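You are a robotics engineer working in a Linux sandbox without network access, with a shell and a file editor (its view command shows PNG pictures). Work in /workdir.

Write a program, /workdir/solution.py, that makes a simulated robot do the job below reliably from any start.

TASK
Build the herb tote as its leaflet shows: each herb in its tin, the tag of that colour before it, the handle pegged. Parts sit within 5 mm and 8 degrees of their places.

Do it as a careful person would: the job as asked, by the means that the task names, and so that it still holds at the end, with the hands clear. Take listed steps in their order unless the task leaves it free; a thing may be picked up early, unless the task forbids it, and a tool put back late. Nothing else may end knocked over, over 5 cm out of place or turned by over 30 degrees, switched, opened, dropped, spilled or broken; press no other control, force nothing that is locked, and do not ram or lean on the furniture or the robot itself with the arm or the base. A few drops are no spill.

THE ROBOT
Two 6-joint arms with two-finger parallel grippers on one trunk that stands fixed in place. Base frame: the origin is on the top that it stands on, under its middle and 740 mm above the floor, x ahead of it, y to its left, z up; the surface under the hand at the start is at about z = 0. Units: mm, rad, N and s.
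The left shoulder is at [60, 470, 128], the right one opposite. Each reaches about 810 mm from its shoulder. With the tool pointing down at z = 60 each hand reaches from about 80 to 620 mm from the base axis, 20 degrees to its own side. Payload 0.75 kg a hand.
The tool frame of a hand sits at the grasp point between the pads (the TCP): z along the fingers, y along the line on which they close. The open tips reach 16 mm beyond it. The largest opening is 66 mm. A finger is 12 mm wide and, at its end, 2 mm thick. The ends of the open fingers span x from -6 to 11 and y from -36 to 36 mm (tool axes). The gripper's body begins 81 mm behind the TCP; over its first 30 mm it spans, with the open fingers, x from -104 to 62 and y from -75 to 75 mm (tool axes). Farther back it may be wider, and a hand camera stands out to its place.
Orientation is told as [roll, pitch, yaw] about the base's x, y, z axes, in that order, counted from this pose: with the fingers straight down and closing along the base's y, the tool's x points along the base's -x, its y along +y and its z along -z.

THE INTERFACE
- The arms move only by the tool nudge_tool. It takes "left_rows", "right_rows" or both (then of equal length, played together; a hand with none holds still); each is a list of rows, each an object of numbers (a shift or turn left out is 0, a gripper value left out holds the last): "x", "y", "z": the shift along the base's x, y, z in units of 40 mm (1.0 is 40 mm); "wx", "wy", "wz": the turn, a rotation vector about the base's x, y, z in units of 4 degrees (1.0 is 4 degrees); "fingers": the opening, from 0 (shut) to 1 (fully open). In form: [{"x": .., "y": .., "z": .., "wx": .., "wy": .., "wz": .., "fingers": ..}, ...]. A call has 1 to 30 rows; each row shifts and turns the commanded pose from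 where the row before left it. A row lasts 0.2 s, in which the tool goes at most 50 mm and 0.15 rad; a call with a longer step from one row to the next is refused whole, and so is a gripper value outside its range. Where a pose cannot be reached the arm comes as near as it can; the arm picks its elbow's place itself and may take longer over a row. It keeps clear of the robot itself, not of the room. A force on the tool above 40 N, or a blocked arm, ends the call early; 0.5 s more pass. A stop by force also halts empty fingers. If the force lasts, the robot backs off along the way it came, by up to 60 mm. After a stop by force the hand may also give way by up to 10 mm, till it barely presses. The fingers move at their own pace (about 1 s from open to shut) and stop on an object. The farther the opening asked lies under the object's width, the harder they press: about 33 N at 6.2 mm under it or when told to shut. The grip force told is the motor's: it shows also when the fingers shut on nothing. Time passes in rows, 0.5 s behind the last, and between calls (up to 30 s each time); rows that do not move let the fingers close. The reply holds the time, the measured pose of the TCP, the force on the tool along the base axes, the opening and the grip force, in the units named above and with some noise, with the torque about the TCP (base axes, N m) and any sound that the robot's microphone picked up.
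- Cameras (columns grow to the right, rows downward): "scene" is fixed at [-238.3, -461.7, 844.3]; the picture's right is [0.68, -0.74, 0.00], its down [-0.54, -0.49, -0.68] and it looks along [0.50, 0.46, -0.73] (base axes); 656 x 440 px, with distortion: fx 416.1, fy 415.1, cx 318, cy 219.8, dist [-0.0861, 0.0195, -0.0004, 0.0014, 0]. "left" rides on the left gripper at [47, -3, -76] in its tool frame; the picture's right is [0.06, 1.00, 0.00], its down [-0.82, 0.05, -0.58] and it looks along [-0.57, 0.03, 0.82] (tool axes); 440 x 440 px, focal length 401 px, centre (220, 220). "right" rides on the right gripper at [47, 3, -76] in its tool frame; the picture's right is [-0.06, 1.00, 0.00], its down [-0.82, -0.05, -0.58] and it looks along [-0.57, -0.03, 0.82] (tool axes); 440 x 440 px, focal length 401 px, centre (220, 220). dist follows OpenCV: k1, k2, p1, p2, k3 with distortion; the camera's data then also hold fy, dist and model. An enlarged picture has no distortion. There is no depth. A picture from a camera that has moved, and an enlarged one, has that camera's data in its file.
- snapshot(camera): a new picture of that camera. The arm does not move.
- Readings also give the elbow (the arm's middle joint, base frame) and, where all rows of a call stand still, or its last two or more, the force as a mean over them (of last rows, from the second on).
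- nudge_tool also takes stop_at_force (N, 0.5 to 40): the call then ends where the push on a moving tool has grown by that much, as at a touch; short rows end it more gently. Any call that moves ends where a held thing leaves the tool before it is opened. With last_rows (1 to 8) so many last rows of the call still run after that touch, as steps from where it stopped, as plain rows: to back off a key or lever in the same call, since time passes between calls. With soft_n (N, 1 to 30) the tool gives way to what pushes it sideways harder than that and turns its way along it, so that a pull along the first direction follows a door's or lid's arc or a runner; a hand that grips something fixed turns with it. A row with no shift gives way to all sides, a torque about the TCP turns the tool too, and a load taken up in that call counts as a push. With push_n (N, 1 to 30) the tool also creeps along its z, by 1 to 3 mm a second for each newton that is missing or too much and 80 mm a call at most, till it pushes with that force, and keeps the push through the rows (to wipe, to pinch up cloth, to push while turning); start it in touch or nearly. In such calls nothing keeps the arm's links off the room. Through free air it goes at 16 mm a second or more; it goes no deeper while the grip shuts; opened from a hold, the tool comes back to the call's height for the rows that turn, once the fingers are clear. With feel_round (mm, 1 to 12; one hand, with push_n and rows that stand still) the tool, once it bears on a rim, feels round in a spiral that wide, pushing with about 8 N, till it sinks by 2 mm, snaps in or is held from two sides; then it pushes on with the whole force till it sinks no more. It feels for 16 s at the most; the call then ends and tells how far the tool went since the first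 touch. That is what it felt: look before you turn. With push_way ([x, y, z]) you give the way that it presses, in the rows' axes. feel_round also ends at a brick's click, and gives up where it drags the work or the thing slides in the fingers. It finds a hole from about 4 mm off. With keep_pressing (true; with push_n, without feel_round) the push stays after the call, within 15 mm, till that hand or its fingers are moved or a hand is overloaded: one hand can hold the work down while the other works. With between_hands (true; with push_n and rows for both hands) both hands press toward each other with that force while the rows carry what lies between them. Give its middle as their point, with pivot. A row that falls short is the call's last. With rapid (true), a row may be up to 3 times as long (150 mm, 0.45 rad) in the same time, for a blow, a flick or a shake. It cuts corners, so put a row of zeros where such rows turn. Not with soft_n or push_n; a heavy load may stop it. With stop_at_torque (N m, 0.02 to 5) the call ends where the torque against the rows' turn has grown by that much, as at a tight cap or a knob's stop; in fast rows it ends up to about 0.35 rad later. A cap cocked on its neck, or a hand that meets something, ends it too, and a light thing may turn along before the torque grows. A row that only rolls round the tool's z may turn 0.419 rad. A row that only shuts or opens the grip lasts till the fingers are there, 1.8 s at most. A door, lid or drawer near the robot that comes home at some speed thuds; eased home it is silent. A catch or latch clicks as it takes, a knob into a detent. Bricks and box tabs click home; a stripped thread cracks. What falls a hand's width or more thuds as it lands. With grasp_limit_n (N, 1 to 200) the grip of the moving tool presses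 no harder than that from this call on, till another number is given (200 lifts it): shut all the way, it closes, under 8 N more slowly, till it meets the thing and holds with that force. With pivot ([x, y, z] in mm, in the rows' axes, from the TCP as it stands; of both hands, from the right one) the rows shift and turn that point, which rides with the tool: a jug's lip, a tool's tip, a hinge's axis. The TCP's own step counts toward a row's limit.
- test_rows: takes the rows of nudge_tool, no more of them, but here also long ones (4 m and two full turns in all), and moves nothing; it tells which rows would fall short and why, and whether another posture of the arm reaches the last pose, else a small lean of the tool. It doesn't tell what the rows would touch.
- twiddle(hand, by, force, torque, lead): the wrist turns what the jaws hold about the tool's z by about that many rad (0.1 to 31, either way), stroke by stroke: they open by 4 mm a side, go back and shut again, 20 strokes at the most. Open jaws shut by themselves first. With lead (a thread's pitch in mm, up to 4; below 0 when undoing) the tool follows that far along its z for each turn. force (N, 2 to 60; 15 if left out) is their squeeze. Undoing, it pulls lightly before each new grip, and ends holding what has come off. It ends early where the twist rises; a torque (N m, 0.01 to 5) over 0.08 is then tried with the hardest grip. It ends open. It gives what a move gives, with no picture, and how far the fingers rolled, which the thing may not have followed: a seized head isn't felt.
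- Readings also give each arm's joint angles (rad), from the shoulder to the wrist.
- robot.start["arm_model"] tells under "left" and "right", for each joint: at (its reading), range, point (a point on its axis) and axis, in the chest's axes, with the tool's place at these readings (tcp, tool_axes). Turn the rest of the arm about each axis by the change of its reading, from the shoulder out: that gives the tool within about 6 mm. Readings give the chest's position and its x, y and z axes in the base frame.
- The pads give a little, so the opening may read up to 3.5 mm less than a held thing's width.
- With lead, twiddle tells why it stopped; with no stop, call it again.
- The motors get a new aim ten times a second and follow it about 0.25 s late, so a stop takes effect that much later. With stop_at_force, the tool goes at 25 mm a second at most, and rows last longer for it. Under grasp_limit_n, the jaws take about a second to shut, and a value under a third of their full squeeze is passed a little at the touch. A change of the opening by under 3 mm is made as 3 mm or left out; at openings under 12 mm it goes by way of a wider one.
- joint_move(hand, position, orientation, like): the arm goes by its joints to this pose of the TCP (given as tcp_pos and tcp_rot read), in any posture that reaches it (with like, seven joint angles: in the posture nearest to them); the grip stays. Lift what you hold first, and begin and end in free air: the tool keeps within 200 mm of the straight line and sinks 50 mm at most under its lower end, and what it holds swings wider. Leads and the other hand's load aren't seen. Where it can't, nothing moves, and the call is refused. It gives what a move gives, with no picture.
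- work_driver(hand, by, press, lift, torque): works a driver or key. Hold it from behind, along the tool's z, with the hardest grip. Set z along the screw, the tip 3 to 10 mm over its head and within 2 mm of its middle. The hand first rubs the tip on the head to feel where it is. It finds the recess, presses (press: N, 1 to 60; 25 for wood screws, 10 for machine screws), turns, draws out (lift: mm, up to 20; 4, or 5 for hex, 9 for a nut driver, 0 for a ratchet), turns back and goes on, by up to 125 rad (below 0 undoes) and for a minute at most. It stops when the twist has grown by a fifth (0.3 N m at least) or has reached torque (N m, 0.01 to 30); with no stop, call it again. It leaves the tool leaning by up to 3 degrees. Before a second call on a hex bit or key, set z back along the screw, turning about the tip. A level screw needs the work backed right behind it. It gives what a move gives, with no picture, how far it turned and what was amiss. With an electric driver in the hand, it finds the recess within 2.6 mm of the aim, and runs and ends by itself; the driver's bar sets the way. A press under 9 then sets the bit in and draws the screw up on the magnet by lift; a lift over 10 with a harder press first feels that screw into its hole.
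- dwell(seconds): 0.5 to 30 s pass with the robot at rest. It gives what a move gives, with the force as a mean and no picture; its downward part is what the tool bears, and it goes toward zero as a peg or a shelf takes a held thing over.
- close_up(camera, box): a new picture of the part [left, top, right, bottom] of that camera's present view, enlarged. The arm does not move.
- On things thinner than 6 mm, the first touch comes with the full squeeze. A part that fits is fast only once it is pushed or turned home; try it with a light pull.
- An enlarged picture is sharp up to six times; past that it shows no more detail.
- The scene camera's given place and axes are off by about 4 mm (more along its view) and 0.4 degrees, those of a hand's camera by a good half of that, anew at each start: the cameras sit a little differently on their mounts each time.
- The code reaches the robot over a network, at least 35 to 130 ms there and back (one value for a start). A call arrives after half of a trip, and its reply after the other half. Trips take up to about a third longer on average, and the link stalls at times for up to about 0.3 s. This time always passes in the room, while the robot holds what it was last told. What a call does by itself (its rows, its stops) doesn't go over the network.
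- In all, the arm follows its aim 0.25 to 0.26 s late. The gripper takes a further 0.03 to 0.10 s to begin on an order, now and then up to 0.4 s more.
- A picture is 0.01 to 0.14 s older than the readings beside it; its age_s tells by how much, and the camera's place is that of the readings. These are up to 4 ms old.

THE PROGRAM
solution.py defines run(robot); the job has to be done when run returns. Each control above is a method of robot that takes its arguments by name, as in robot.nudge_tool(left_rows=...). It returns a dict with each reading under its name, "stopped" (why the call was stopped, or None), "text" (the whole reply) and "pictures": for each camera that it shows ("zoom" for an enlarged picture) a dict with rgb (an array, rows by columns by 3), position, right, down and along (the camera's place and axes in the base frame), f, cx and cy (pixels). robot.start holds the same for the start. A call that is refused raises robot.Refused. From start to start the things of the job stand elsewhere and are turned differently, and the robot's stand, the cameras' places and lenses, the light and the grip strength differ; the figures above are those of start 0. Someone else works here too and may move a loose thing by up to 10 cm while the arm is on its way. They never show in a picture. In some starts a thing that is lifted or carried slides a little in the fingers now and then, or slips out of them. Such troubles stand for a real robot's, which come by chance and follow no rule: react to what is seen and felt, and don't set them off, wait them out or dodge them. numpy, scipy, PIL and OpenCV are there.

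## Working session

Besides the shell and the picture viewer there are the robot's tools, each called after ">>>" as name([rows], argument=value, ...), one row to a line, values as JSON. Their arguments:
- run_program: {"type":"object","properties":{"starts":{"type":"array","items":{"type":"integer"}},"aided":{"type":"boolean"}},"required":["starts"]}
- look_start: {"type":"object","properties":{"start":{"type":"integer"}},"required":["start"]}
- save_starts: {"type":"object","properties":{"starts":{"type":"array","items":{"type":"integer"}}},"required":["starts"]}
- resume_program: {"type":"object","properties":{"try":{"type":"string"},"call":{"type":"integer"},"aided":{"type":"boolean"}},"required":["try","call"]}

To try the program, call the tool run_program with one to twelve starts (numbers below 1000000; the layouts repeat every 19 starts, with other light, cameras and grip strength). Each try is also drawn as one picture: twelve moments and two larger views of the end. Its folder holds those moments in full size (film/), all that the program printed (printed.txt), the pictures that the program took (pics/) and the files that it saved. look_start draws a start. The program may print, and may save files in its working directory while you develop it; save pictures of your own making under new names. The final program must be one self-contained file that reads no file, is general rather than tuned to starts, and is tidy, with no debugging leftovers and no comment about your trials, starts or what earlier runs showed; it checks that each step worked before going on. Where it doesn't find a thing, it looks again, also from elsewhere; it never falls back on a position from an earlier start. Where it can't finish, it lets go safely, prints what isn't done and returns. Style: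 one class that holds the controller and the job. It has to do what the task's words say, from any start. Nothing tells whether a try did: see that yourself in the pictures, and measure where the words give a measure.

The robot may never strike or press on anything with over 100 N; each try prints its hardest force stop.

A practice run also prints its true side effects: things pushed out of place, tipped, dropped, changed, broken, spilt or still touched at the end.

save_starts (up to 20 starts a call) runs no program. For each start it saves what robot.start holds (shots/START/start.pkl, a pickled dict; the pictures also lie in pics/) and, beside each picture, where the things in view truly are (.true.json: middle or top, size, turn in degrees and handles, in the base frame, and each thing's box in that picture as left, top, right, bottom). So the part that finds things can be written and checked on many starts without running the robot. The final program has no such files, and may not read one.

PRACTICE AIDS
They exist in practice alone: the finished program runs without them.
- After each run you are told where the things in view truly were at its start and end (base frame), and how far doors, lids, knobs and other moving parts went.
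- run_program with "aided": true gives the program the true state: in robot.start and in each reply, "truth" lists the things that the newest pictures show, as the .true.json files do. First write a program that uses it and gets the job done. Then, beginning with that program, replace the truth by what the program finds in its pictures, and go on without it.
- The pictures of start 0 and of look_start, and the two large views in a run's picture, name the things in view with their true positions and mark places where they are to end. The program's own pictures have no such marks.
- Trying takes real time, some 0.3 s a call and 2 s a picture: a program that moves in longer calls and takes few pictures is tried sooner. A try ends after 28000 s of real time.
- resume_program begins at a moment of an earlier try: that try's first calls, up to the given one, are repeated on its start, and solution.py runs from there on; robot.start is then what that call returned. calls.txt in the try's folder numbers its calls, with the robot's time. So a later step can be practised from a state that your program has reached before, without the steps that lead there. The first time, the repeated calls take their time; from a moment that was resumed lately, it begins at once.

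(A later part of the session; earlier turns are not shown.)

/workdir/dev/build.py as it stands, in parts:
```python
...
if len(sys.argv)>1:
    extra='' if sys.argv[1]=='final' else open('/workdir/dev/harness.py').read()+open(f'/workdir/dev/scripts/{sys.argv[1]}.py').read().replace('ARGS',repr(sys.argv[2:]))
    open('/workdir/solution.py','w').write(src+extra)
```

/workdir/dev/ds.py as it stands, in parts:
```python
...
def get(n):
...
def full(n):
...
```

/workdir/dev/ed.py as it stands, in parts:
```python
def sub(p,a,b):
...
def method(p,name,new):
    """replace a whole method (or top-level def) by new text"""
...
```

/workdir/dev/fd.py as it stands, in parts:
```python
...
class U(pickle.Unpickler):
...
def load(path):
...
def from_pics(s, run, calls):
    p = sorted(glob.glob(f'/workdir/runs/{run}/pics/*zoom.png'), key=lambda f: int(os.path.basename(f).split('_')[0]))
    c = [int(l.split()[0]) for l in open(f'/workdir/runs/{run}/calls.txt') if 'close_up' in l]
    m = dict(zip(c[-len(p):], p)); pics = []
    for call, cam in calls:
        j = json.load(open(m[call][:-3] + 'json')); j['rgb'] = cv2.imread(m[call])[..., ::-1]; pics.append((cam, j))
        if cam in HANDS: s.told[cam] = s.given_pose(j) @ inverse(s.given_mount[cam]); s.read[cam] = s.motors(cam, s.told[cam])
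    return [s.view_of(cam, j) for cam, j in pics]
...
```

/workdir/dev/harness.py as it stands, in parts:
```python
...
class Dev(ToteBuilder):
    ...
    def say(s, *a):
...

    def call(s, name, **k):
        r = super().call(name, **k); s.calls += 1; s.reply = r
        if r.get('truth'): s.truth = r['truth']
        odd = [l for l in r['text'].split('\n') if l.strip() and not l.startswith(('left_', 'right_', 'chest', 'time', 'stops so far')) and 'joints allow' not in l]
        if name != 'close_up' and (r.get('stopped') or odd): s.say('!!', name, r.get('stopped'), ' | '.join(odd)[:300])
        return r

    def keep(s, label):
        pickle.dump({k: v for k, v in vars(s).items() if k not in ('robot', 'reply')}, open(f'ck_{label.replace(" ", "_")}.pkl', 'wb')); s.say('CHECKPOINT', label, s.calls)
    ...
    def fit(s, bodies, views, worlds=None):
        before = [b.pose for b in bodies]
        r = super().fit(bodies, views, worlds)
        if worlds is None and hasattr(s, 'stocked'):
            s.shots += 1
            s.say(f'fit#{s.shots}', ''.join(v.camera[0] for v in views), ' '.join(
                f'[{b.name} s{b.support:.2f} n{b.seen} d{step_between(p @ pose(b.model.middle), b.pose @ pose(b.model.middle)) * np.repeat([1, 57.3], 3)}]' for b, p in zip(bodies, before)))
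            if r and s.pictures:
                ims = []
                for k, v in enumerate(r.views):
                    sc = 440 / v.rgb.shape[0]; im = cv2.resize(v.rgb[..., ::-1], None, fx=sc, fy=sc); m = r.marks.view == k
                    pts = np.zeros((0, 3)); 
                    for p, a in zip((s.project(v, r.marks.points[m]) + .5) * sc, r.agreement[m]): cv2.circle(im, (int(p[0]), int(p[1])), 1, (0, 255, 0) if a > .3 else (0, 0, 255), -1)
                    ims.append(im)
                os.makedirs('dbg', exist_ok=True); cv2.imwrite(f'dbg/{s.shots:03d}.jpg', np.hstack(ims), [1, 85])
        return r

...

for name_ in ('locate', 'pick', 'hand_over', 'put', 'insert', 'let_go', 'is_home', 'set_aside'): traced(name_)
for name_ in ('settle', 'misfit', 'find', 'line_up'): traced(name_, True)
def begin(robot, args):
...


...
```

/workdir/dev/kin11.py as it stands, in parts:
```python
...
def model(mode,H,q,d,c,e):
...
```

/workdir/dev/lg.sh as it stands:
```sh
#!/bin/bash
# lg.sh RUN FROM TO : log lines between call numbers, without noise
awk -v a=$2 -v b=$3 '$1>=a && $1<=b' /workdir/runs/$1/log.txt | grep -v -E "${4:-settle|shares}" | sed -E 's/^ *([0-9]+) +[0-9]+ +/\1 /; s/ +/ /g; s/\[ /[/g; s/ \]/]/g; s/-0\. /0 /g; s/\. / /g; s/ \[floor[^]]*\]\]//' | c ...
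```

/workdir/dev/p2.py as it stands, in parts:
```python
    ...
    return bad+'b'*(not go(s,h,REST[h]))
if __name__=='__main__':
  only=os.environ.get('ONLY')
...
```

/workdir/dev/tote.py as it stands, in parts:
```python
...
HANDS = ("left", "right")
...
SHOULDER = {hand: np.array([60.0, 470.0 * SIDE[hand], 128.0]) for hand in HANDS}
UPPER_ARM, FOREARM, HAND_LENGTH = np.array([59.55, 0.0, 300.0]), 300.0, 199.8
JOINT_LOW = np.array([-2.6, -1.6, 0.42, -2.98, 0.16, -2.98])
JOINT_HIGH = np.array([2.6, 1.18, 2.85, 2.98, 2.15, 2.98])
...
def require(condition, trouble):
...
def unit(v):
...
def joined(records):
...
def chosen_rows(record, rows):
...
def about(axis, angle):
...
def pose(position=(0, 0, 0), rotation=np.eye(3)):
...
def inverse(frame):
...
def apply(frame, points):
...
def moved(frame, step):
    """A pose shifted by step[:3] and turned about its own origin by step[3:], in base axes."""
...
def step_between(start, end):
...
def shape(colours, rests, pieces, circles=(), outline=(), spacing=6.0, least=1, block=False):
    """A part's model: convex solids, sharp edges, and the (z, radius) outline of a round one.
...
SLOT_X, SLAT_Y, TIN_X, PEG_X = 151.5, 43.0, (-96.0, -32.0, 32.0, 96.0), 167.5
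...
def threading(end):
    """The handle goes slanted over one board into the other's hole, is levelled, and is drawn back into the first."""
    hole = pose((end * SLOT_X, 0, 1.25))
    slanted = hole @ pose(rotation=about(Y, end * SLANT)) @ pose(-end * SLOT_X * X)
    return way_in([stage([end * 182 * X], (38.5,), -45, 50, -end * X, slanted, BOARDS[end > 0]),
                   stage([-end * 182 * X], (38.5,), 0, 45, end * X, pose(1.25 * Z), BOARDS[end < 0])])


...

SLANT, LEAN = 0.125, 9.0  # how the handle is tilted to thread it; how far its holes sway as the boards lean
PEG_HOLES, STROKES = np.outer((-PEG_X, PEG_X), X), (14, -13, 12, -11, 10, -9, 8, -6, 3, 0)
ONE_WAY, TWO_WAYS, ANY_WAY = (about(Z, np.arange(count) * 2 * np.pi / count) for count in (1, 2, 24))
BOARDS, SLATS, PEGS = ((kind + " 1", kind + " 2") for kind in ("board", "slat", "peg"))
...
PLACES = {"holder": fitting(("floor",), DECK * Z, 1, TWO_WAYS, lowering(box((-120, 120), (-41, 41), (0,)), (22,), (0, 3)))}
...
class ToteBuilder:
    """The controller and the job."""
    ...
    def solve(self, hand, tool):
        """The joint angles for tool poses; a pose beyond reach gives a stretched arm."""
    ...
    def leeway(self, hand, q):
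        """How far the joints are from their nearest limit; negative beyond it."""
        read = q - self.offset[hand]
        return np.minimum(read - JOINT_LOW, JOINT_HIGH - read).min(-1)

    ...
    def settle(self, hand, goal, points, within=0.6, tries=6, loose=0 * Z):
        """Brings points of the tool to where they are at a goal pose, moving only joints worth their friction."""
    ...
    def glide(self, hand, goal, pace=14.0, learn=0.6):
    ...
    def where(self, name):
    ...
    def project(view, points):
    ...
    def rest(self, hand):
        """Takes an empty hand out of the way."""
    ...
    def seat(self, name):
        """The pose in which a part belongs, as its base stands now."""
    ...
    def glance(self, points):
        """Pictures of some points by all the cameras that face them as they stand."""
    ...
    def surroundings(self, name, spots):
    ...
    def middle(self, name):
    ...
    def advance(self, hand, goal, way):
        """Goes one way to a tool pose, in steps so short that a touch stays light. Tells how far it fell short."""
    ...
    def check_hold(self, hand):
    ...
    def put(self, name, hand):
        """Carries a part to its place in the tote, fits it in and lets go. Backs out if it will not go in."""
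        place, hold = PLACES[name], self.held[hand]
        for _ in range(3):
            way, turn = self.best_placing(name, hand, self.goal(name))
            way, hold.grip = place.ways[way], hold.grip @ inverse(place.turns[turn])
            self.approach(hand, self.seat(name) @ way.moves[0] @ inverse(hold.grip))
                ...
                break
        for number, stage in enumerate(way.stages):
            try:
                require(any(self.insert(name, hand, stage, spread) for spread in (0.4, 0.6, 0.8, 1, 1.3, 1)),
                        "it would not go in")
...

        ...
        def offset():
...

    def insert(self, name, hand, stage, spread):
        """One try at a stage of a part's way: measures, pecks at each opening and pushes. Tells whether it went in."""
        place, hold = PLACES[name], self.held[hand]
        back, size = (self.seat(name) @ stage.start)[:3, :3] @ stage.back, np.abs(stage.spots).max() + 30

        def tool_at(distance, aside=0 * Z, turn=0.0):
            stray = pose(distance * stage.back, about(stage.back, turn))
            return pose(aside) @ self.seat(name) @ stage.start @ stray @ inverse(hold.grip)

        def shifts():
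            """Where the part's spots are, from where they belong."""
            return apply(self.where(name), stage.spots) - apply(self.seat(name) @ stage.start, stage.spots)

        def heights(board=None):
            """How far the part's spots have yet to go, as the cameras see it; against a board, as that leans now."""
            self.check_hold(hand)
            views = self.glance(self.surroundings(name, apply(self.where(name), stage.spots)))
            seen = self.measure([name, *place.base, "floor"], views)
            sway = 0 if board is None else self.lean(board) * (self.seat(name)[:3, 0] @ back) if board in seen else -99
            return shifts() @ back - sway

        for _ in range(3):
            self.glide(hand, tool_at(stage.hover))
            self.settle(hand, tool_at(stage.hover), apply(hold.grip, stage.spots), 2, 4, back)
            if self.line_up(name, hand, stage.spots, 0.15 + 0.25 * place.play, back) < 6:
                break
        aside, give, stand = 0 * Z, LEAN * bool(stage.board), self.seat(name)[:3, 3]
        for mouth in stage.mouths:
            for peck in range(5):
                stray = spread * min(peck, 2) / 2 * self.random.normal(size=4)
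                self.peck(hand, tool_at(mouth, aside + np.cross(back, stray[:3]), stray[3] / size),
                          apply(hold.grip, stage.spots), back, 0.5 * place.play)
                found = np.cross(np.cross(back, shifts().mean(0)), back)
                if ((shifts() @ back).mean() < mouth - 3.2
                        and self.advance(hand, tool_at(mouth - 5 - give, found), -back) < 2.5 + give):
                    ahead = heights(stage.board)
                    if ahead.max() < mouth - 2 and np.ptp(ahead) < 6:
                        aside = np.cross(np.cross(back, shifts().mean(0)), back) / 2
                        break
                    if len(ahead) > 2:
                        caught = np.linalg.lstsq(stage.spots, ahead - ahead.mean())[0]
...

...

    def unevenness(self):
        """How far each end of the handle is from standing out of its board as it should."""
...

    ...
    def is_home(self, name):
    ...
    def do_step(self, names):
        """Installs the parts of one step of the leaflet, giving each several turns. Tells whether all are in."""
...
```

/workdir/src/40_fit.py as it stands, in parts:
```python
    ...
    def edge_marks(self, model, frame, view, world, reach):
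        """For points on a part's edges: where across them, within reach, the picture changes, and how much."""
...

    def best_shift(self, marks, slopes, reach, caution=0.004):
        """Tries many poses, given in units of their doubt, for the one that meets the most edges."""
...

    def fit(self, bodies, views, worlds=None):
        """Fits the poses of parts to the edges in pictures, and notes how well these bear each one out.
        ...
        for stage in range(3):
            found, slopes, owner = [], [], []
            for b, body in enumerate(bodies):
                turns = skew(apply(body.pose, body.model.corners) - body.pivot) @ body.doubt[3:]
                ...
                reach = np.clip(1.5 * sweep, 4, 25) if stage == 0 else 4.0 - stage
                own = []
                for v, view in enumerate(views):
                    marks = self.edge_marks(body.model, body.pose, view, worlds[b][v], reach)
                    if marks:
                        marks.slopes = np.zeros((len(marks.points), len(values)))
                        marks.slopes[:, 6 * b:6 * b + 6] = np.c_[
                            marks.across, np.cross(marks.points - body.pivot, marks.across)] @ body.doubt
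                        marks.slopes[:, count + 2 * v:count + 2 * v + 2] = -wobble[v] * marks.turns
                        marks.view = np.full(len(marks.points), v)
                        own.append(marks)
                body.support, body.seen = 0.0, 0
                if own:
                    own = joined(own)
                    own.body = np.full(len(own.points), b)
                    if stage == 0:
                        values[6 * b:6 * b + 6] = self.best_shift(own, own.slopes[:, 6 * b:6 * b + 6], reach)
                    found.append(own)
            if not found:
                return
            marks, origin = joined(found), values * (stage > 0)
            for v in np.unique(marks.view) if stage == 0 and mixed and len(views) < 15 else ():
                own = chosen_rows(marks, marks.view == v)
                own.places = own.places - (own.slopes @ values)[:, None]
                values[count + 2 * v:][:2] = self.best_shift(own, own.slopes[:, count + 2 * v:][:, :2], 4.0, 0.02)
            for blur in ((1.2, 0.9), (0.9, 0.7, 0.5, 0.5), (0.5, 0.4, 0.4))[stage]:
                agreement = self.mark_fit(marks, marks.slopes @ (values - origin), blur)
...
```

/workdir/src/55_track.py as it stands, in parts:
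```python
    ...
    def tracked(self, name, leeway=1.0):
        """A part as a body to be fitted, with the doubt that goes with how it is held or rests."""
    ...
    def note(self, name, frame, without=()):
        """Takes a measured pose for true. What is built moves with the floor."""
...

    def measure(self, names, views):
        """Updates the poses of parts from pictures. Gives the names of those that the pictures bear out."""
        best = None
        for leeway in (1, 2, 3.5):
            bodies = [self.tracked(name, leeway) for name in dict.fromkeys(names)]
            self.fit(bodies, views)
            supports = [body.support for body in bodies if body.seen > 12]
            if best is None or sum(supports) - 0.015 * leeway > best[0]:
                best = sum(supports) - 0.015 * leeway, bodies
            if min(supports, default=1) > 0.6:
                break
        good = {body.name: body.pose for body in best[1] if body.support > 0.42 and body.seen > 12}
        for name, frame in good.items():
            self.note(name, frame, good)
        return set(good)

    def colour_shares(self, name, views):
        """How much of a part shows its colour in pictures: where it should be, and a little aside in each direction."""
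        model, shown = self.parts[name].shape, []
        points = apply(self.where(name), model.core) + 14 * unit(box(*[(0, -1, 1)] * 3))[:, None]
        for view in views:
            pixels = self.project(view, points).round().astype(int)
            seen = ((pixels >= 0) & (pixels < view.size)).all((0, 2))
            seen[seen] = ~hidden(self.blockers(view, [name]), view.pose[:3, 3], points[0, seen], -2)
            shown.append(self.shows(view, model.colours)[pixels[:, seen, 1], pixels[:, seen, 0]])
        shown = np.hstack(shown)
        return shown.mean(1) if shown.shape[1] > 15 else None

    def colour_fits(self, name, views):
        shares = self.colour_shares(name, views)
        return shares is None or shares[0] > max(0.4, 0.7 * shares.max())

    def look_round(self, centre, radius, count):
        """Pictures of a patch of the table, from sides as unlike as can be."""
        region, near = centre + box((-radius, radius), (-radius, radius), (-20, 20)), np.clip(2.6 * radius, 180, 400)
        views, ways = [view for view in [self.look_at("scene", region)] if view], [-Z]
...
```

```bash
cd /workdir; W=150 dev/lg.sh 021_start31 866 1007 | grep -E "fit#" | cut -c1-150 | head -50
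```

```text
874 fit#153 slr [peg 1 s0.67 n157 d[-0.6 2.1 -1.5 1.8 -0.7 -0.1]] [handle s0.66 n170 d[-0.2 0 -0.8 0.1 0 -0.1]]
874 fit#154 slr [peg 1 s0.66 n155 d[-0.4 2.3 -1.6 1.8 -0.8 -0.2]] [handle s0.67 n171 d[0.5 0.5 -1.6 0.3 0.1 0.1]]
874 fit#155 slr [peg 1 s0.66 n155 d[-0.1 2.4 -1.7 1.8 -0.8 -0.4]] [handle s0.66 n171 d[1.3 0.7 -1.1 -0.3 0.9 0.2]]
885 fit#156 slrrrr [peg 1 s0.64 n298 d[2 0.8 2.9 -0.1 0.4 -1.1]] [handle s0.64 n399 d[2.5 0.5 0.6 0.1 0.1 0.]]
885 fit#157 slrrrr [peg 1 s0.68 n301 d[1.1 -0.2 3.8 -0.2 0.7 -0.5]] [handle s0.65 n398 d[2.6 0 0.5 0.4 0.4 0.4]]
885 fit#158 slrrrr [peg 1 s0.61 n304 d[3 -0.8 6.6 0.2 0.4 -0.4]] [handle s0.45 n396 d[1.4 -0.2 -1.1 0.3 0.5 -0.]]
895 fit#159 slr [peg 1 s0.72 n70 d[0.3 -0.5 -1.2 -0.6 0.1 -0.]] [handle s0.66 n166 d[0 -0.8 -0.4 -0.2 -0.1 0.4]]
901 fit#160 slr [peg 1 s0.68 n44 d[-0.8 0.6 -0.3 1.4 0.4 0.2]] [handle s0.53 n165 d[1 -3.2 -1.8 -0.2 -0.2 -0.1]]
901 fit#161 slr [peg 1 s0.68 n30 d[-0.3 -0.6 -1.5 2.4 1.1 0.1]] [handle s0.53 n165 d[0.5 -3.7 -2.2 -0.1 -0.3 -0.2]]
901 fit#162 slr [peg 1 s0.66 n48 d[-1.3 0.6 -0.2 1.5 0.1 0.4]] [handle s0.53 n166 d[0.6 -4.3 -2.5 0 -0.6 -0.3]]
905 fit#163 slr [peg 1 s0.68 n37 d[0.2 0 -0.1 0.3 -0.1 -0.]] [handle s0.53 n158 d[2.8 -4 -0.3 0 0 0.]]
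905 fit#164 slr [peg 1 s0.66 n46 d[-0.5 0.6 0.8 -1 -0.7 0.]] [handle s0.52 n151 d[3.4 -5.2 -0.7 -0.1 -0.2 -0.]]
905 fit#165 slr [peg 1 s0.65 n43 d[-0.1 -0.3 -0.1 0 -0.4 0.2]] [handle s0.52 n161 d[2.3 -4.7 -0.5 0.1 -0.2 -0.1]]
909 fit#166 slr [peg 1 s0.77 n20 d[-0.3 0.1 0.1 0.3 0.5 0.]] [handle s0.54 n151 d[2.3 -4 -0.1 0.1 0 0.]]
909 fit#167 slr [peg 1 s0.77 n20 d[-0.5 0.2 0.3 0 0.4 0.1]] [handle s0.53 n155 d[2.2 -4.4 -0.4 0.2 0 -0.]]
909 fit#168 slr [peg 1 s0.51 n45 d[-4.8 5.3 4.1 13.6 10.2 0.5]] [handle s0.53 n155 d[1.9 -4.8 -0.5 0.3 -0.2 -0.1]]
922 fit#169 slrll [peg 1 s0.31 n49 d[-0.1 -0.9 0.4 1.2 1.8 -0.]] [handle s0.55 n327 d[-5.1 4.6 1.6 0.3 0.1 -0.1]]
922 fit#170 slrll [peg 1 s0.39 n45 d[2 0.8 2.5 2.9 1.3 0.]] [handle s0.50 n248 d[7.6 -14.9 1.3 0.7 0.1 -0.2]]
922 fit#171 slrll [peg 1 s0.65 n111 d[-5.6 4.7 2.9 0.9 -0.2 -0.1]] [handle s0.51 n246 d[7.9 -15 1.6 1.3 -0.7 -0.2]]
927 fit#172 sll [peg 2 s0.76 n128 d[-0.5 0.4 2.1 0 -0.4 -0.]]
934 fit#173 l [peg 2 s0.79 n53 d[-0.8 -1.4 2.3 0.5 0.3 0.]]
937 fit#174 l [peg 2 s0.81 n56 d[0.2 -0.7 -0.1 -0.7 0 -0.]]
954 fit#175 slr [peg 2 s0.59 n153 d[0.2 -0.1 -0.2 0.8 0.4 0.]] [handle s0.37 n328 d[-0.8 4 0.6 -0.4 -0.1 0.2]]
954 fit#176 slr [peg 2 s0.61 n156 d[0.6 -0.4 -1.4 1.5 0.6 0.1]] [handle s0.38 n326 d[-2.4 5.6 0.5 -0.4 0.3 0.1]]
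954 fit#177 slr [peg 2 s0.78 n157 d[0.8 1 -1.6 1.3 0.9 0.1]] [handle s0.37 n320 d[-2.1 3.1 2 -0.8 0.8 0.4]]
963 fit#178 slrrr [peg 2 s0.66 n246 d[0.1 -0.2 -1.7 -0.7 -0.2 -0.]] [handle s0.30 n490 d[0.9 3.3 1.4 -0.3 -0.1 0.3]]
963 fit#179 slrrr [peg 2 s0.67 n247 d[0.8 -0.3 -1.7 -0.8 -0.3 -0.1]] [handle s0.31 n465 d[-5.7 13.6 1.1 -0.7 0.2 0.3]]
963 fit#180 slrrr [peg 2 s0.54 n245 d[-0.3 -0.8 -3.3 -1.9 -0.2 -0.]] [handle s0.58 n435 d[-10.4 21 -0.5 -1.4 0.5 0.6]]
973 fit#181 slrrrr [peg 2 s0.65 n231 d[0.3 0.6 -0.8 0.9 0.5 -0.]] [handle s0.57 n567 d[0.2 0.4 0.3 0 0 -0.1]]
973 fit#182 slrrrr [peg 2 s0.65 n228 d[0.5 0.6 -0.8 0.7 0.2 -0.]] [handle s0.58 n565 d[0.7 0.5 0.6 0 0.1 -0.2]]
973 fit#183 slrrrr [peg 2 s0.65 n226 d[0.6 0.5 -0.8 0.8 0.3 -0.]] [handle s0.58 n564 d[0.7 0.4 0.7 0 0.2 -0.2]]
978 fit#184 slr [peg 2 s0.75 n77 d[-0.1 -0.5 4.3 -0.4 -0.2 -0.]] [handle s0.62 n102 d[1.3 -0.7 0.3 0 0.1 0.]]
982 fit#185 slr [peg 2 s0.74 n57 d[-0.2 0 0.9 0.4 0.1 0.]] [handle s0.62 n94 d[0.1 0.4 0.1 0 0 0.1]]
991 fit#186 slrr [peg 2 s0.74 n98 d[0 -0.1 -0.2 0.6 0.4 0.]] [handle s0.63 n168 d[-0.1 0.2 0.3 0.2 0.1 -0.2]]
996 fit#187 srl [peg 1 s0.78 n55 d[0.2 0.4 0 -0.4 0.2 0.]]
1001 fit#188 slrl [peg 1 s0.77 n92 d[-0.2 0.3 0.1 0.3 -0.2 -0.]] [handle s0.65 n277 d[-0.8 -0.1 0.5 0 0 -0.2]]
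1004 fit#189 slr [handle s0.58 n415 d[1.1 1.3 -0.3 0.1 -0.1 -0.2]] [board 1 s0.67 n327 d[0.5 -1.2 -0.3 0.9 0.8 0.3]] [board 2 s0.68 n180 d[-1.6 -0.2 -
1004 fit#190 slr [handle s0.58 n417 d[0.6 1.6 -0.1 0.3 -0.3 -0.2]] [board 1 s0.67 n326 d[-0.1 -0.8 -0.2 1 0.8 0.5]] [board 2 s0.66 n177 d[-1.5 1 -1.1 
1004 fit#191 slr [handle s0.55 n438 d[-0.6 -1.5 0.2 0.4 -0.6 -0.3]] [board 1 s0.64 n313 d[-0.6 -2.2 -1.7 1 0.9 0.5]] [board 2 s0.69 n176 d[-1.7 0.8 -1
```

```bash
cd /workdir; sed -n 150,185p src/45_find.py; cp dev/tote.py dev/tote_old.py
```

```text
            order = np.argsort((np.log1p(miss ** 2) * np.where(miss > 0, 2, 1)).mean(1))[:300]
            alike = np.einsum("aij,bij->ab", turns[order], turns[order]) > 2.8
            order = order[~np.tril(alike, -1).any(1)][:12]
            leaders = pose(middle + shift[order], turns[order]) @ pose(-model.middle)
            turns = spin(shake * self.random.normal(size=(40 * len(order), 3))) @ np.repeat(turns[order], 40, 0)
            shift = np.repeat(shift[order], 40, 0)
        return leaders[:6]

    def lettering(self, frame, views, worlds):
        """How much darker a tag's face is where its name should be than just below that."""
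        band, shades = box(np.linspace(-11, 11, 23), (-TAG_THICKNESS,), (2, 3, 4, 5)), [0]
        for view, world in zip(views, worlds):
            eye, spots = view.pose[:3, 3], apply(frame, np.vstack([band, band * [1, 1, -1]]))
            pixels = self.project(view, spots).round().astype(int)
            if (unit(spots[0] - eye) @ frame[:3, 1] > 0.3 and ((pixels > 0) & (pixels < view.size)).all()
                    and not hidden(world, eye, spots).any()):
                upper, lower = self.tones(view)[pixels[:, 1], pixels[:, 0], 0].reshape(2, -1).mean(1)
                shades.append(lower - upper)
        return np.mean(shades)

    def search(self, name, views, area=(TABLE_LOW, TABLE_HIGH)):
        """The best fit of a part that rests somewhere in an area, or None."""
        model, best, tag = SHAPES[kind_of(name)], None, name.endswith("tag")
        worlds = [self.blockers(view, [name]) for view in views]
        for rest in model.rests:
            for cover, seen_at in self.sightings(model, rest, views, worlds, area):
                for frame in self.tumbled(model, apply(seen_at, model.middle), views, worlds) if tag else [seen_at]:
                    doubt = (1.5, 0.08) if tag else ((4, 4, 2.5), (0.006, 0.006, 8 / model.size.max()))
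                    body = self.body(name, frame, *doubt)
                    if model.size[0] > 150:
                        body.doubt[:3, :3] += 9 * np.outer(frame[:3, 0], frame[:3, 0])
                    self.fit([body], views, [worlds])
                    lettering = self.lettering(body.pose, views, worlds) if tag else 0
                    body.merit = cover * (body.support - 0.3 + 0.5 * lettering) * body.seen / (body.seen + 30)
                    body.merit -= (max(0, self.overlap(model, body.pose, worlds[0]) - 0.12)
                                   + 0.02 * max(0, -5 - apply(body.pose, model.corners)[:, 2].min()))
```

```bash
cd /workdir; cat dev/ed.py; python3 - <<'E'
import sys; sys.path.insert(0,'dev')
from ed import sub, method
p='src/40_fit.py'
sub(p,'''    def best_shift(self, marks, slopes, reach, caution=0.004):''','''    def best_shift(self, marks, slopes, reach, caution):''')
sub(p,'''            found, slopes, owner = [], [], []
            for b, body in enumerate(bodies):''','''            found, searches = [], []
            for b, body in enumerate(bodies):''')
a=open(p).read()
i=a.index("                own = []\n"); j=a.index("            for blur in ((1.2, 0.9)")
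a=a[:i]+'''                for v, view in enumerate(views):
                    marks = self.edge_marks(body.model, body.pose, view, worlds[b][v], reach)
                    if marks:
                        marks.slopes = np.zeros((len(marks.points), len(values)))
                        marks.slopes[:, 6 * b:6 * b + 6] = np.c_[
                            marks.across, np.cross(marks.points - body.pivot, marks.across)] @ body.doubt
                        marks.slopes[:, count + 2 * v:count + 2 * v + 2] = -wobble[v] * marks.turns
                        marks.view, marks.body = np.full((2, len(marks.points)), [[v], [b]])
                        found.append(marks)
                body.support, body.seen = 0.0, 0
                searches.append((slice(6 * b, 6 * b + 6), reach, 0.003))
            if not found:
                return None
            marks, origin = joined(found), values * (stage > 0)
            aims = [(slice(k, k + 2), 4.0, 0.015) for k in range(count, len(values), 2) if mixed and len(views) < 15]
            for columns, reach, caution in aims * (len(bodies) > 1) + searches + aims if stage == 0 else ():
                own, values[columns] = chosen_rows(marks, marks.slopes[:, columns].any(1)), 0
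                if len(own.points):
                    own.places = own.places - (own.slopes @ values)[:, None]
                    values[columns] = self.best_shift(own, own.slopes[:, columns], reach, caution + 1.5 / len(own.points))
'''+a[j:]
open(p,'w').write(a)
method('src/55_track.py','measure','''    def measure(self, names, views):
        """Updates the poses of parts from pictures. Gives the names of those that the pictures bear out.

        A part that fits poorly is sought farther off, and a long one also further along itself.
        """
        def merit(body):
            prior = self.tracked(body.name)
            step = step_between(pose(prior.pivot), body.pose @ inverse(prior.pose) @ pose(prior.pivot))
            return body.seen * (body.support - 0.3) - 12 * np.log1p(np.sum(np.linalg.solve(prior.doubt, step) ** 2) / 5)

        def refitted(name, frame, leeway):
            body = self.tracked(name, leeway)
            body.pose = frame
            self.fit([body], result.views)
            return body

        bodies = [self.tracked(name) for name in dict.fromkeys(names)]
        result, changed = self.fit(bodies, views), False
        for k, body in enumerate(bodies if result else ()):
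            for leeway in (2, 3.5):
                if bodies[k].support < 0.58 and body.seen > 12:
                    bodies[k] = max(bodies[k], refitted(body.name, self.where(body.name), leeway), key=merit)
            if body.name in SLATS + ("handle",) and body.seen > 12 and (k == 0 or body.name == "handle"):
                slid = [refitted(body.name, bodies[k].pose @ pose(shift * X), 0.8) for shift in (-12, -6, 6, 12)]
                bodies[k] = max(bodies[k], *slid, key=merit)
            changed |= np.abs(apply(bodies[k].pose, body.model.corners) - apply(body.pose, body.model.corners)).max() > 1
            bodies[k].doubt = body.doubt / 2
        if changed:
            self.fit(bodies, views)
        good = {body.name: body.pose for body in bodies
                if body.support > 0.42 and body.seen > max(12, len(body.model.edges) / 11)}
        for name, frame in good.items():
            self.note(name, frame, good)
        return set(good)
''')
E
python3 dev/build.py; cd dev; cat > f4.py <<'E'
"""f4.py GLOB name : how often measure comes back to the best solution from disturbed starts (old and new)."""
from fd import *
import time, tote_old
class Old(tote_old.ToteBuilder): pass
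def one(cls, path, seed, scale):
    s, names, views = load(path); s.__class__ = cls
    s.random = np.random.default_rng(seed); b = s.tracked(names[0])
    if seed:
        d = b.doubt @ (np.clip(s.random.normal(size=6), -1.8, 1.8) * scale)
        s.note(names[0], moved(pose(b.pivot), d) @ pose(-b.pivot) @ b.pose)
    t = time.process_time(); ok = names[0] in s.measure(names, views); t = time.process_time() - t
    n = names[0]; c = s.parts[n].shape.corners
    base = PLACES[n].base if n in PLACES and set(PLACES[n].base) <= set(names) else None
    spots = np.array([[0, 0, c[:, 2].min()], [0, 0, c[:, 2].max()]]) if len(s.parts[n].shape.outline) else np.array([[c[:, 0].min(), 0, 0], [c[:, 0].max(), 0, 0]])
    w = apply(s.where(n), spots)
    v = [x for x in views if x.camera != 'scene'] or views
    px = [s.project(x, w) for x in views]; vis = np.sum([((p > 0) & (p < x.size)).all(1) for p, x in zip(px, views)], 0) >= min(2, len(views))
    s.__class__ = ToteBuilder; b = s.tracked(n, 0.3); bs = [b] + [s.tracked(m, .3) for m in names[1:]]; s.fit(bs, views)
    return ok, w, vis, b.seen * (b.support - .3), t
if __name__ == '__main__':
    tot = {c: [0, 0, 0] for c in ('old', 'new')}; classes = {'old': Old, 'new': ToteBuilder}
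    if os.environ.get('NEW'): classes.pop('old')
    files = sorted(glob.glob('/workdir/runs/' + sys.argv[1] + '.pkl')); files = [f for f in files if sys.argv[2] in U(open(f, 'rb')).load()[1][0]][int(os.environ.get('OFF', 0))::int(os.environ.get('STEP', 1))]
    for f in files:
        res = {c: [one(k, f, seed, 1.0) for seed in range(4)] for c, k in classes.items()}
        ref = max(sum(res.values(), []), key=lambda r: r[3]); line = ''; bad = 0
        for c, rs in res.items():
            e = [np.linalg.norm(r[1] - ref[1], axis=1)[ref[2]].max(initial=0) for r in rs]
            tot[c][0] += sum(x > 2.2 for x in e); tot[c][1] += len(e); tot[c][2] += sum(r[4] for r in rs)
            line += f' {c} ' + ' '.join(f'{x:.1f}{"" if r[0] else "!"}({r[3] - ref[3]:.0f})' if x > 2.2 or not r[0] else '.' for x, r in zip(e, rs)); bad += c == 'new' and max(e) > 2.2
        if bad: print(f[14:-4].replace('/dumps', ''), round(ref[3]), line, flush=True)
    print(tot)
E
(OMP_NUM_THREADS=1 STEP=2 python3 f4.py '022_start25/dumps/*' handle > /tmp/a.txt &  OMP_NUM_THREADS=1 STEP=2 OFF=1 python3 f4.py '022_start25/dumps/*' handle > /tmp/b.txt; wait); cat /tmp/a.txt /tmp/b.txt
```

```text
def sub(p,a,b):
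    p='/workdir/'+p; t=open(p).read(); assert t.count(a)==1,(p,t.count(a),a); open(p,'w').write(t.replace(a,b))
def method(p,name,new):
    """replace a whole method (or top-level def) by new text"""
    import re
    p='/workdir/'+p; t=open(p).read(); m=re.search(r'^( *)def '+name+r'\(',t,re.M); assert m,(p,name)
    ind=m.group(1); e=re.search(r'\n\n+'+ind+r'(def |@|# ---)|\n\n+\S',t[m.start():]); end=m.start()+e.start()+1 if e else len(t)
    open(p,'w').write(t[:m.start()]+new.lstrip('\n')+t[end:])
022_start25/061 28  old 4.5(-0) . 2.4(-4) 4.7(-2) new 4.5(-0) . 2.4(-4) 4.7(-1)
022_start25/063 60  old . . . . new . . . 2.7(-1)
{'old': [np.int64(3), 52, 30.170798783000034], 'new': [np.int64(4), 52, 62.49335997999999]}
022_start25/060 44  old . . . 4.4(-7) new . 2.2(-7) . .
022_start25/062 52  old . . . . new . . . 12.9(-29)
022_start25/076 196  old . . . . new . . . 2.5(-13)
022_start25/082 192  old . . . . new . 2.5(-13) . .
{'old': [np.int64(1), 48, 35.865110264999956], 'new': [np.int64(4), 48, 54.10428721199997]}
```

```bash
cd /workdir; python3 - <<'E'
import sys; sys.path.insert(0,'dev')
from ed import sub, method
p='src/60_handle.py'
method(p,'insert','''    def insert(self, name, hand, stage, spread):
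        """One try at lowering a part into its place: measures, pecks at each opening and pushes. Tells whether it went in."""
        place, hold = PLACES[name], self.held[hand]
        up, size = self.seat(name)[:3, 2], np.abs(stage.spots).max() + 30

        def tool_at(distance, aside=0 * Z, turn=0.0):
            return pose(aside) @ self.seat(name) @ pose(distance * Z, about(Z, turn)) @ inverse(hold.grip)

        def shifts():
            """Where the part's spots are, from where they belong."""
            return apply(self.where(name), stage.spots) - apply(self.seat(name), stage.spots)

        def sideways():
            return np.cross(np.cross(up, shifts().mean(0)), up)

        def heights():
            """How far the part's spots have yet to go, as the cameras see it."""
            self.check_hold(hand)
            views = self.glance(self.surroundings(name, apply(self.where(name), stage.spots)))
            self.measure([name, *place.base, "floor"], views)
            return shifts() @ up

        for _ in range(3):
            self.glide(hand, tool_at(stage.hover))
            self.settle(hand, tool_at(stage.hover), apply(hold.grip, stage.spots), 2, 4, up)
            if self.line_up(name, hand, stage.spots, 0.15 + 0.25 * place.play, up) < 6:
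                break
        aside = 0 * Z
        for mouth in stage.mouths:
            for peck in range(5):
                stray = spread * min(peck, 2) / 2 * self.random.normal(size=4)
                self.peck(hand, tool_at(mouth, aside + np.cross(up, stray[:3]), stray[3] / size),
                          apply(hold.grip, stage.spots), up, 0.5 * place.play)
                if (shifts() @ up).mean() < mouth - 3.2 and self.advance(hand, tool_at(mouth - 5, sideways()), -up) < 2.5:
                    ahead = heights()
                    if ahead.max() < mouth - 2 and np.ptp(ahead) < 6:
                        aside = sideways() / 2
                        break
                    if len(ahead) > 2:
                        caught = np.linalg.lstsq(stage.spots, ahead - ahead.mean())[0]
                        aside = aside - 0.9 * self.seat(name)[:3, :3] @ unit(caught)
            else:
                return False
        for _ in range(3):
            short, ahead = self.advance(hand, tool_at(stage.end - 1, aside), -up), heights()
            if ahead.max() < stage.end + 2.5 or short > 4:
                break
        return ahead.max() < stage.end + 4
''')
sub(p,'''        for number, stage in enumerate(way.stages):
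            try:
                require(any(self.insert(name, hand, stage, spread)''','''        insert = self.thread if name == "handle" else self.insert
        for number, stage in enumerate(way.stages):
            try:
                require(any(insert(name, hand, stage, spread)''')
sub(p,'''    def unevenness(self):''','''    def thread(self, name, hand, stage, spread):
        """One try at getting an end of the handle through a board. Tells whether it went in.

        The board leans away from a touch, so the end creeps on in small circles till it can lean no farther.
        """
        hold, mouth = self.held[hand], stage.mouths[0]
        back = (self.seat(name) @ stage.start)[:3, :3] @ stage.back

        def go(distance, within, aside=0 * Z):
            tool = pose(aside) @ self.seat(name) @ stage.start @ pose(distance * stage.back) @ inverse(hold.grip)
            self.glide(hand, tool, 7, learn=0)
            self.settle(hand, tool, apply(hold.grip, stage.spots), within, 3, back)
            return tool

        def depth():
            """How far the end has passed the board's face, as that leans now."""
            ahead = (apply(self.where(name), stage.spots[0]) - apply(self.seat(name) @ stage.start, stage.spots[0])) @ back
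            return mouth + self.lean(stage.board) * (self.seat(name)[:3, 0] @ back) - ahead

        for _ in range(4):
            go(stage.hover, 1.0)
            if self.line_up(name, hand, stage.spots, 0.4) < 3:
                break
        for step, distance in enumerate(np.arange(stage.hover + depth() + 2.5, mouth - 10, -2.5)):
            go(distance, 0.6, min(0.5 * step, 1.5) * spread * about(back, 2.4 * step) @ unit(np.cross(back, Z)))
        for distance in (mouth - 12, *np.linspace(mouth - 22, stage.end, int((mouth - stage.end) / 25) + 1)):
            self.advance(hand, go(distance, 1.2), -back)
            self.line_up(name, hand, stage.spots[:1], 1.0)
            if depth() < (mouth - distance) / 2 - 3.5:
                return False
        return True

    def unevenness(self):''')
p='src/19_places.py'
sub(p,'''(38.5,), -45, 50, -end * X, slanted, BOARDS[end > 0]),
                   stage([-end * 182 * X], (38.5,), 0, 45, end * X,''','''(38.5,), -50, 50, -end * X, slanted, BOARDS[end > 0]),
                   stage([-end * 182 * X, end * 100 * X], (38.5,), 0, 50, end * X,''')
sub(p,'''SLANT, LEAN = 0.125, 9.0  # how the handle is tilted to thread it; how far its holes sway as the boards lean
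PEG_HOLES, STROKES = np.outer((-PEG_X, PEG_X), X), (14, -13, 12, -11, 10, -9, 8, -6, 3, 0)''','''SLANT, STROKES = 0.125, (11, -10, 9, -8, 6, -4, 2, 0)  # how the handle is tilted to thread it, and worked to centre it
PEG_HOLES = np.outer((-PEG_X, PEG_X), X)''')
sub('src/20_arm.py','''        """How far the joints are from their nearest limit; negative beyond it."""
        read = q - self.offset[hand]
        return np.minimum(read - JOINT_LOW, JOINT_HIGH - read).min(-1)''','''        """How far the joints are from their nearest limit, or the wrist from the turret's axis; negative beyond it."""
        read, lean = q - self.offset[hand], q[..., 1]
        outreach = UPPER_ARM[0] * np.cos(lean) + UPPER_ARM[2] * np.sin(lean) + FOREARM * np.sin(lean + q[..., 2])
        return np.minimum(np.minimum(read - JOINT_LOW, JOINT_HIGH - read).min(-1), (outreach - 80) / 400)''')
sub('dev/harness.py',"for name_ in ('locate', 'pick', 'hand_over', 'put', 'insert',","for name_ in ('locate', 'pick', 'hand_over', 'put', 'insert', 'thread',")
sub('dev/harness.py',"        if r.get('truth'): s.truth = r['truth']\n","""        if r.get('truth'): s.truth = r['truth']
        for h in HANDS if 'left_joint angles' in r else ():
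            d = np.delete(r[h + '_joint angles'], 2) - s.read[h]
            if getattr(s, 'signs', None) is None: s.signs = {}
            if np.abs(np.abs(np.delete(r[h + '_joint angles'], 2))[[0, 3, 5]] - np.abs(s.read[h])[[0, 3, 5]]).max() > 0.05: s.say('JOINTS', h, r[h + '_joint angles'], s.read[h].round(3).tolist())
""")
sub('dev/harness.py',"""        if worlds is None and hasattr(s, 'stocked'):
            s.shots += 1""","""        if worlds is None and hasattr(s, 'stocked') and not hasattr(views[0], 'refit'):
            for v in r.views if r else (): v.refit = True
            s.shots += 1""")
E
cat > dev/scripts/h.py <<'E'


def state(s, tag):
    h = apply(inverse(s.seat('handle')), s.middle('handle'))
    ends = apply(inverse(s.seat('handle')) @ s.where('handle'), PEG_HOLES); ends = ends[np.argsort(ends[:, 0])]
    s.say('STATE', tag, f'h {h[0]:.1f} lean', np.array([s.lean(b) for b in BOARDS]), 'ends', ends[:, 1:].ravel(), 'floor', s.where('floor')[:2, 3])


def line_up(s, name, *a):
    r = ToteBuilder.line_up(s, name, *a); s.say('line_up', name, f'{r:.1f}')
    if name == 'handle': state(s, '')
    return r
Dev.line_up = line_up
Dev.dump = ('handle',) + SLATS + PEGS
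Dev.patience = 3


def run(robot):
    args = ARGS
    try:
        s = begin(robot, args)
        for names in (BOARDS, SLATS, ('handle',), PEGS):
            if not s.do_step(names): break
            if names[0] in ('handle', 'peg 1'): s.is_home('handle'); state(s, 'after ' + names[0])
        for hand in HANDS: s.rest(hand)
        print('left:', [n for n in BOARDS + SLATS + ('handle',) + PEGS if n not in s.built][:3], s.calls)
    except SystemError: print('gave up', s.calls)
    except Exception: print(traceback.format_exc()[-500:])
E
python3 dev/build.py; python3 dev/build.py h; cd dev; cat p2.py | head -60; python3 - <<'E'
from tote import *
s=object.__new__(ToteBuilder); s.shoulder=dict(SHOULDER)
T=pose([316.7,273.5,307.3],Rotation.from_euler('xyz',[.009,.01,-.002]).as_matrix()@np.diag([-1,1,-1])); print(s.solve('left',T))
E
```

```text
# offline dry run of the whole job: plans and routes, no pictures
from ds import *
import os
def desc(hand,g,P):
    T=P@g.tool; return f"{hand[0]} w{g.width:.0f} at{apply(g.tool,np.array([2.5,0,11])).round().astype(int).tolist()} t{np.degrees(np.arccos(-T[2,2])):.0f}".replace(', ',',')
def setup(n):
    s,*_=cal(n); s.parts,s.room=pickle.load(open(f'/workdir/dev/cache/stock{n}.pkl','rb'))
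    if not any(r.corners[:,2].max()>1000 for r in s.room): s.room.append(s.wall)
    for k,p in s.parts.items(): p.shape=SHAPES[kind_of(k)]
    for h in HANDS: s.read[h]=REST[h]-s.offset[h]
    return s
def go(s,h,T):
    q=T if T.ndim==1 else s.solve(h,T); t=time.time(); p=s.route(h,q,s.obstacles(h),hand_balls(s.width[h],s.load(h))); assert p is None or np.allclose(p[-1],q); s.pl.append(0 if p is None else (np.abs(np.diff(np.vstack([s.joints(h),p]),axis=0))@SWING).sum()/(np.abs(q-s.joints(h))@SWING+1e-9)); s.read[h]=q-s.offset[h]; s.rt.append(time.time()-t); return p is not None
def jump(s,h,T): s.read[h]=s.solve(h,T)-s.offset[h]
def dry(s,name,c,goal):
    bad=''
    for k,(h,g) in enumerate(c.steps):
        if k:
            gv=OTHER[h]; F=c.meetings[k-1]
            if F is None: return bad+'M'
            bad+='m'*(not go(s,gv,F@inverse(s.held[gv].grip)))
        s.width[h]=min(66,g.width+getattr(g,'play',16)); T=s.where(name)@g.tool
        bad+='g'*(not go(s,h,T@pose(-(STANDOFF+g.depth)*Z))); jump(s,h,T); s.width[h]=g.width
        if k:
            s.parts[name].pose=s.where(name); del s.held[gv]; jump(s,gv,s.tool(gv)@pose(-RETREAT*Z))
        s.held[h]=Record(name=name,grip=inverse(g.tool),grasp=g)
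        if k: bad+='r'*(not go(s,gv,REST[gv]))
        else: jump(s,h,pose(LIFT*Z)@T)
    cost,(w,t)=s.placings(h,name,s.present_grasp(h),goal); mv=goal.ways[w[0]].moves; T=goal.seats[t[0]]@g.tool; s.way_no=w[0]
    bad+='p'*(not go(s,h,mv[0]@T)); del s.held[h]; s.parts[name].pose=goal.seats[t[0]]; jump(s,h,mv[-1]@T@pose(-(RETREAT+g.depth)*Z)); s.width[h]=g.width+RELEASE
    return bad+'b'*(not go(s,h,REST[h]))
if __name__=='__main__':
  only=os.environ.get('ONLY')
  for n in FULL[int(sys.argv[1])::2] if int(sys.argv[1])<2 else map(int,sys.argv[1:]):
    s=setup(n); row=[]; s.rt=[0]; s.pl=[1]
    for name in PLACES:
        if name not in s.parts: s.parts[name]=Record(shape=SHAPES[kind_of(name)],pose=s.seat(name)); row.append('   -  '); continue
        if not only or any(o in name for o in only.split(',')):
            t=time.time(); G=s.goal(name); c=s.plan(name,G); t=time.time()-t; P=s.where(name); bad=dry(s,name,c,G) if c else ''; s.held={}
            for h in HANDS: s.read[h]=REST[h]-s.offset[h]
            row.append(f"{c.cost:3.0f}{'abc'[len(c.steps)-1]}{bad.upper():2s}" if c else ' None ')
            if int(sys.argv[1])>1: print(n,f'{name:10s} {t:.1f}s',c and (round(float(c.cost),1),bad,s.way_no,[desc(h,g,P if k==0 else s.seat(name)) for k,(h,g) in enumerate(c.steps)]),flush=True)
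        s.parts[name].pose=s.seat(name); s.built.append(name)
    print(f'{n:2d}',''.join(row),f'route max {max(s.rt):.1f} sum {sum(s.rt):.0f} detour {np.mean(s.pl):.1f} {max(s.pl):.1f}',flush=True)
[-6.54009397e-01 -7.94265786e-02  1.39649998e+00  1.12613953e-03
  1.83792870e+00 -6.51674415e-01]
```

```bash
cd /workdir; sed -n 186,210p src/45_find.py; grep -n -A14 "def level" src/35_survey.py; grep -n -A22 "def rest" src/35_survey.py; grep -n -A22 "def table_pictures" src/35_survey.py; grep -n "PARKING\|TABLE_LOW" src/17_colours.py
```

```text
                    if best is None or body.merit > best.merit:
                        best = body
                if best and best.merit > 0.15 and best.support > 0.6:
                    return best
            if best and best.merit > 0.11:
                break
        return best if best and best.merit > 0.02 else None

    def strangers(self, views):
        """Boxes round the things that are no part of the kit. What has little table round it lies beyond the edge."""
        worlds, known = [self.blockers(view) for view in views], self.obstacles("left", other_arm=False)
        known.planes[known.high[:, 2] <= 0, :, 3] = 1e6
        votes = self.votes(views, worlds, [*PALETTE, None][2:], 12, TABLE_LOW, TABLE_HIGH)
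        bare, solid = self.votes(views, worlds, ["table"], 12, TABLE_LOW, TABLE_HIGH), votes > 0.6
        spots = TABLE_LOW + CELL * np.argwhere(solid)[:, ::-1]
        solid[solid] = gaps(known, np.c_[spots, np.full(len(spots), 12)][:, None], 0, 30) > 25
        count, blobs = cv2.connectedComponents(cv2.morphologyEx(np.uint8(solid), cv2.MORPH_OPEN, np.ones((8, 8))))
        boxes = []
        for number in range(1, count):
            away = CELL * cv2.distanceTransform(np.uint8(blobs != number), cv2.DIST_L2, 3)
            if number not in blobs[-1] and bare[(away > 20) & (away < 60)].mean() > 0.35:
                middle, size, angle = cv2.minAreaRect(np.float32(np.argwhere(blobs == number)[:, ::-1]))
                corners = TABLE_LOW + CELL * cv2.boxPoints((middle, np.add(size, 4), angle))
                boxes.append(convex(np.vstack([np.c_[corners, np.full(4, z)] for z in (0, CLUTTER_HEIGHT)])))
        return boxes
124:    def level(self, views):
125-        """Shifts each arm and the fixed camera so that all see the tote's floor at one place, flat on the table."""
126-        floor = self.parts["floor"]
127-        across = unit(floor.pose[:3, 1] * [1, 1, 0]) * np.sign(floor.pose[:2, 1] @ floor.pose[:2, 3])
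128-        floor.pose = pose(floor.pose[:3, 3] * [1, 1, 0], np.c_[np.cross(across, Z), across, Z])
129-        for camera in self.mount:
130-            own, body = [view for view in views if view.camera == camera], self.body("floor", floor.pose, 2.5, 0.005)
131-            self.fit([body], own)
132-            if body.support > 0.45 and body.seen > 100:
133-                change = floor.pose[:3, 3] - body.pose[:3, 3]
134-                if camera in HANDS:
135-                    self.shoulder[camera] = self.shoulder[camera] + change
136-                else:
137-                    self.mount[camera] = pose(change @ own[0].given[:3, :3]) @ self.mount[camera]
138-        for view in views:
3:    def rest(self, hand):
4-        """Takes an empty hand out of the way."""
5-        if hand not in self.held and np.abs(self.joints(hand) - REST[hand]).max() > 0.1:
6-            self.travel(hand, REST[hand])
7-
8-    def rise(self):
9-        """Brings both hands from their start to above all that may stand on the table."""
10-        for hand in HANDS:
11-            raised = self.joints(hand) + np.outer(np.arange(0.1, 0.7, 0.05), [0, -1, 0.1, 0, 0.4, 0])
12-            high = self.tool(hand, raised)[:, 2, 3] > 335
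13-            self.follow(hand, [raised[high.argmax() if high.any() else -1]])
14-        self.room = list(UNSEEN)
15-        for hand in HANDS:
16-            self.rest(hand)
17-
18-    def table_pictures(self, scatter=0.0):
19-        """Pictures of the whole table: from above by both hands, and by the fixed camera in enlarged windows."""
20-        views = []
21-        for hand in HANDS:
22-            world, balls = self.obstacles(hand), hand_balls(FULL_OPENING)
23-            spots = SURVEY * [1, SIDE[hand], 1, 1, SIDE[hand]] + scatter * self.random.uniform(-1, 1, SURVEY.shape)
24-            for spot in spots:
25-                q = self.aiming(hand, spot[:3], np.r_[spot[3:], 0], np.radians(np.arange(-180, 180, 10)))
18:    def table_pictures(self, scatter=0.0):
19-        """Pictures of the whole table: from above by both hands, and by the fixed camera in enlarged windows."""
20-        views = []
21-        for hand in HANDS:
22-            world, balls = self.obstacles(hand), hand_balls(FULL_OPENING)
23-            spots = SURVEY * [1, SIDE[hand], 1, 1, SIDE[hand]] + scatter * self.random.uniform(-1, 1, SURVEY.shape)
24-            for spot in spots:
25-                q = self.aiming(hand, spot[:3], np.r_[spot[3:], 0], np.radians(np.arange(-180, 180, 10)))
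26-                q = q[(self.leeway(hand, q) > 0.03) & (self.clearance(hand, q, world, balls) > 15)]
27-                if len(q) and self.travel(hand, q[np.argmin(np.abs(q - self.joints(hand)) @ SWING)]):
28-                    views.append(self.look(hand))
29-            self.rest(hand)
30-        patch = box((-165, 165), (-125, 125), (0, 60))
31-        views += [self.look_at("scene", patch + (x, y, 0)) for x in (190, 520) for y in range(-400, 700, 250)]
32-        return [view for view in views if view]
33-
34-    def leaflet_pictures(self):
35-        views = []
36-        for hand in HANDS:
37-            for q in self.leaflet_postures(hand, self.obstacles(hand), hand_balls(FULL_OPENING)):
38-                if self.travel(hand, q):
39-                    views.append(self.look(hand, (45, 45, 395, 395)))
40-            self.rest(hand)
18:TABLE_LOW, TABLE_HIGH = np.array([-40.0, -620.0]), np.array([720.0, 760.0])
19:PARKING = ((40, -470), (540, 470))  # the table is sure to reach from one arm's foot to the other's
```

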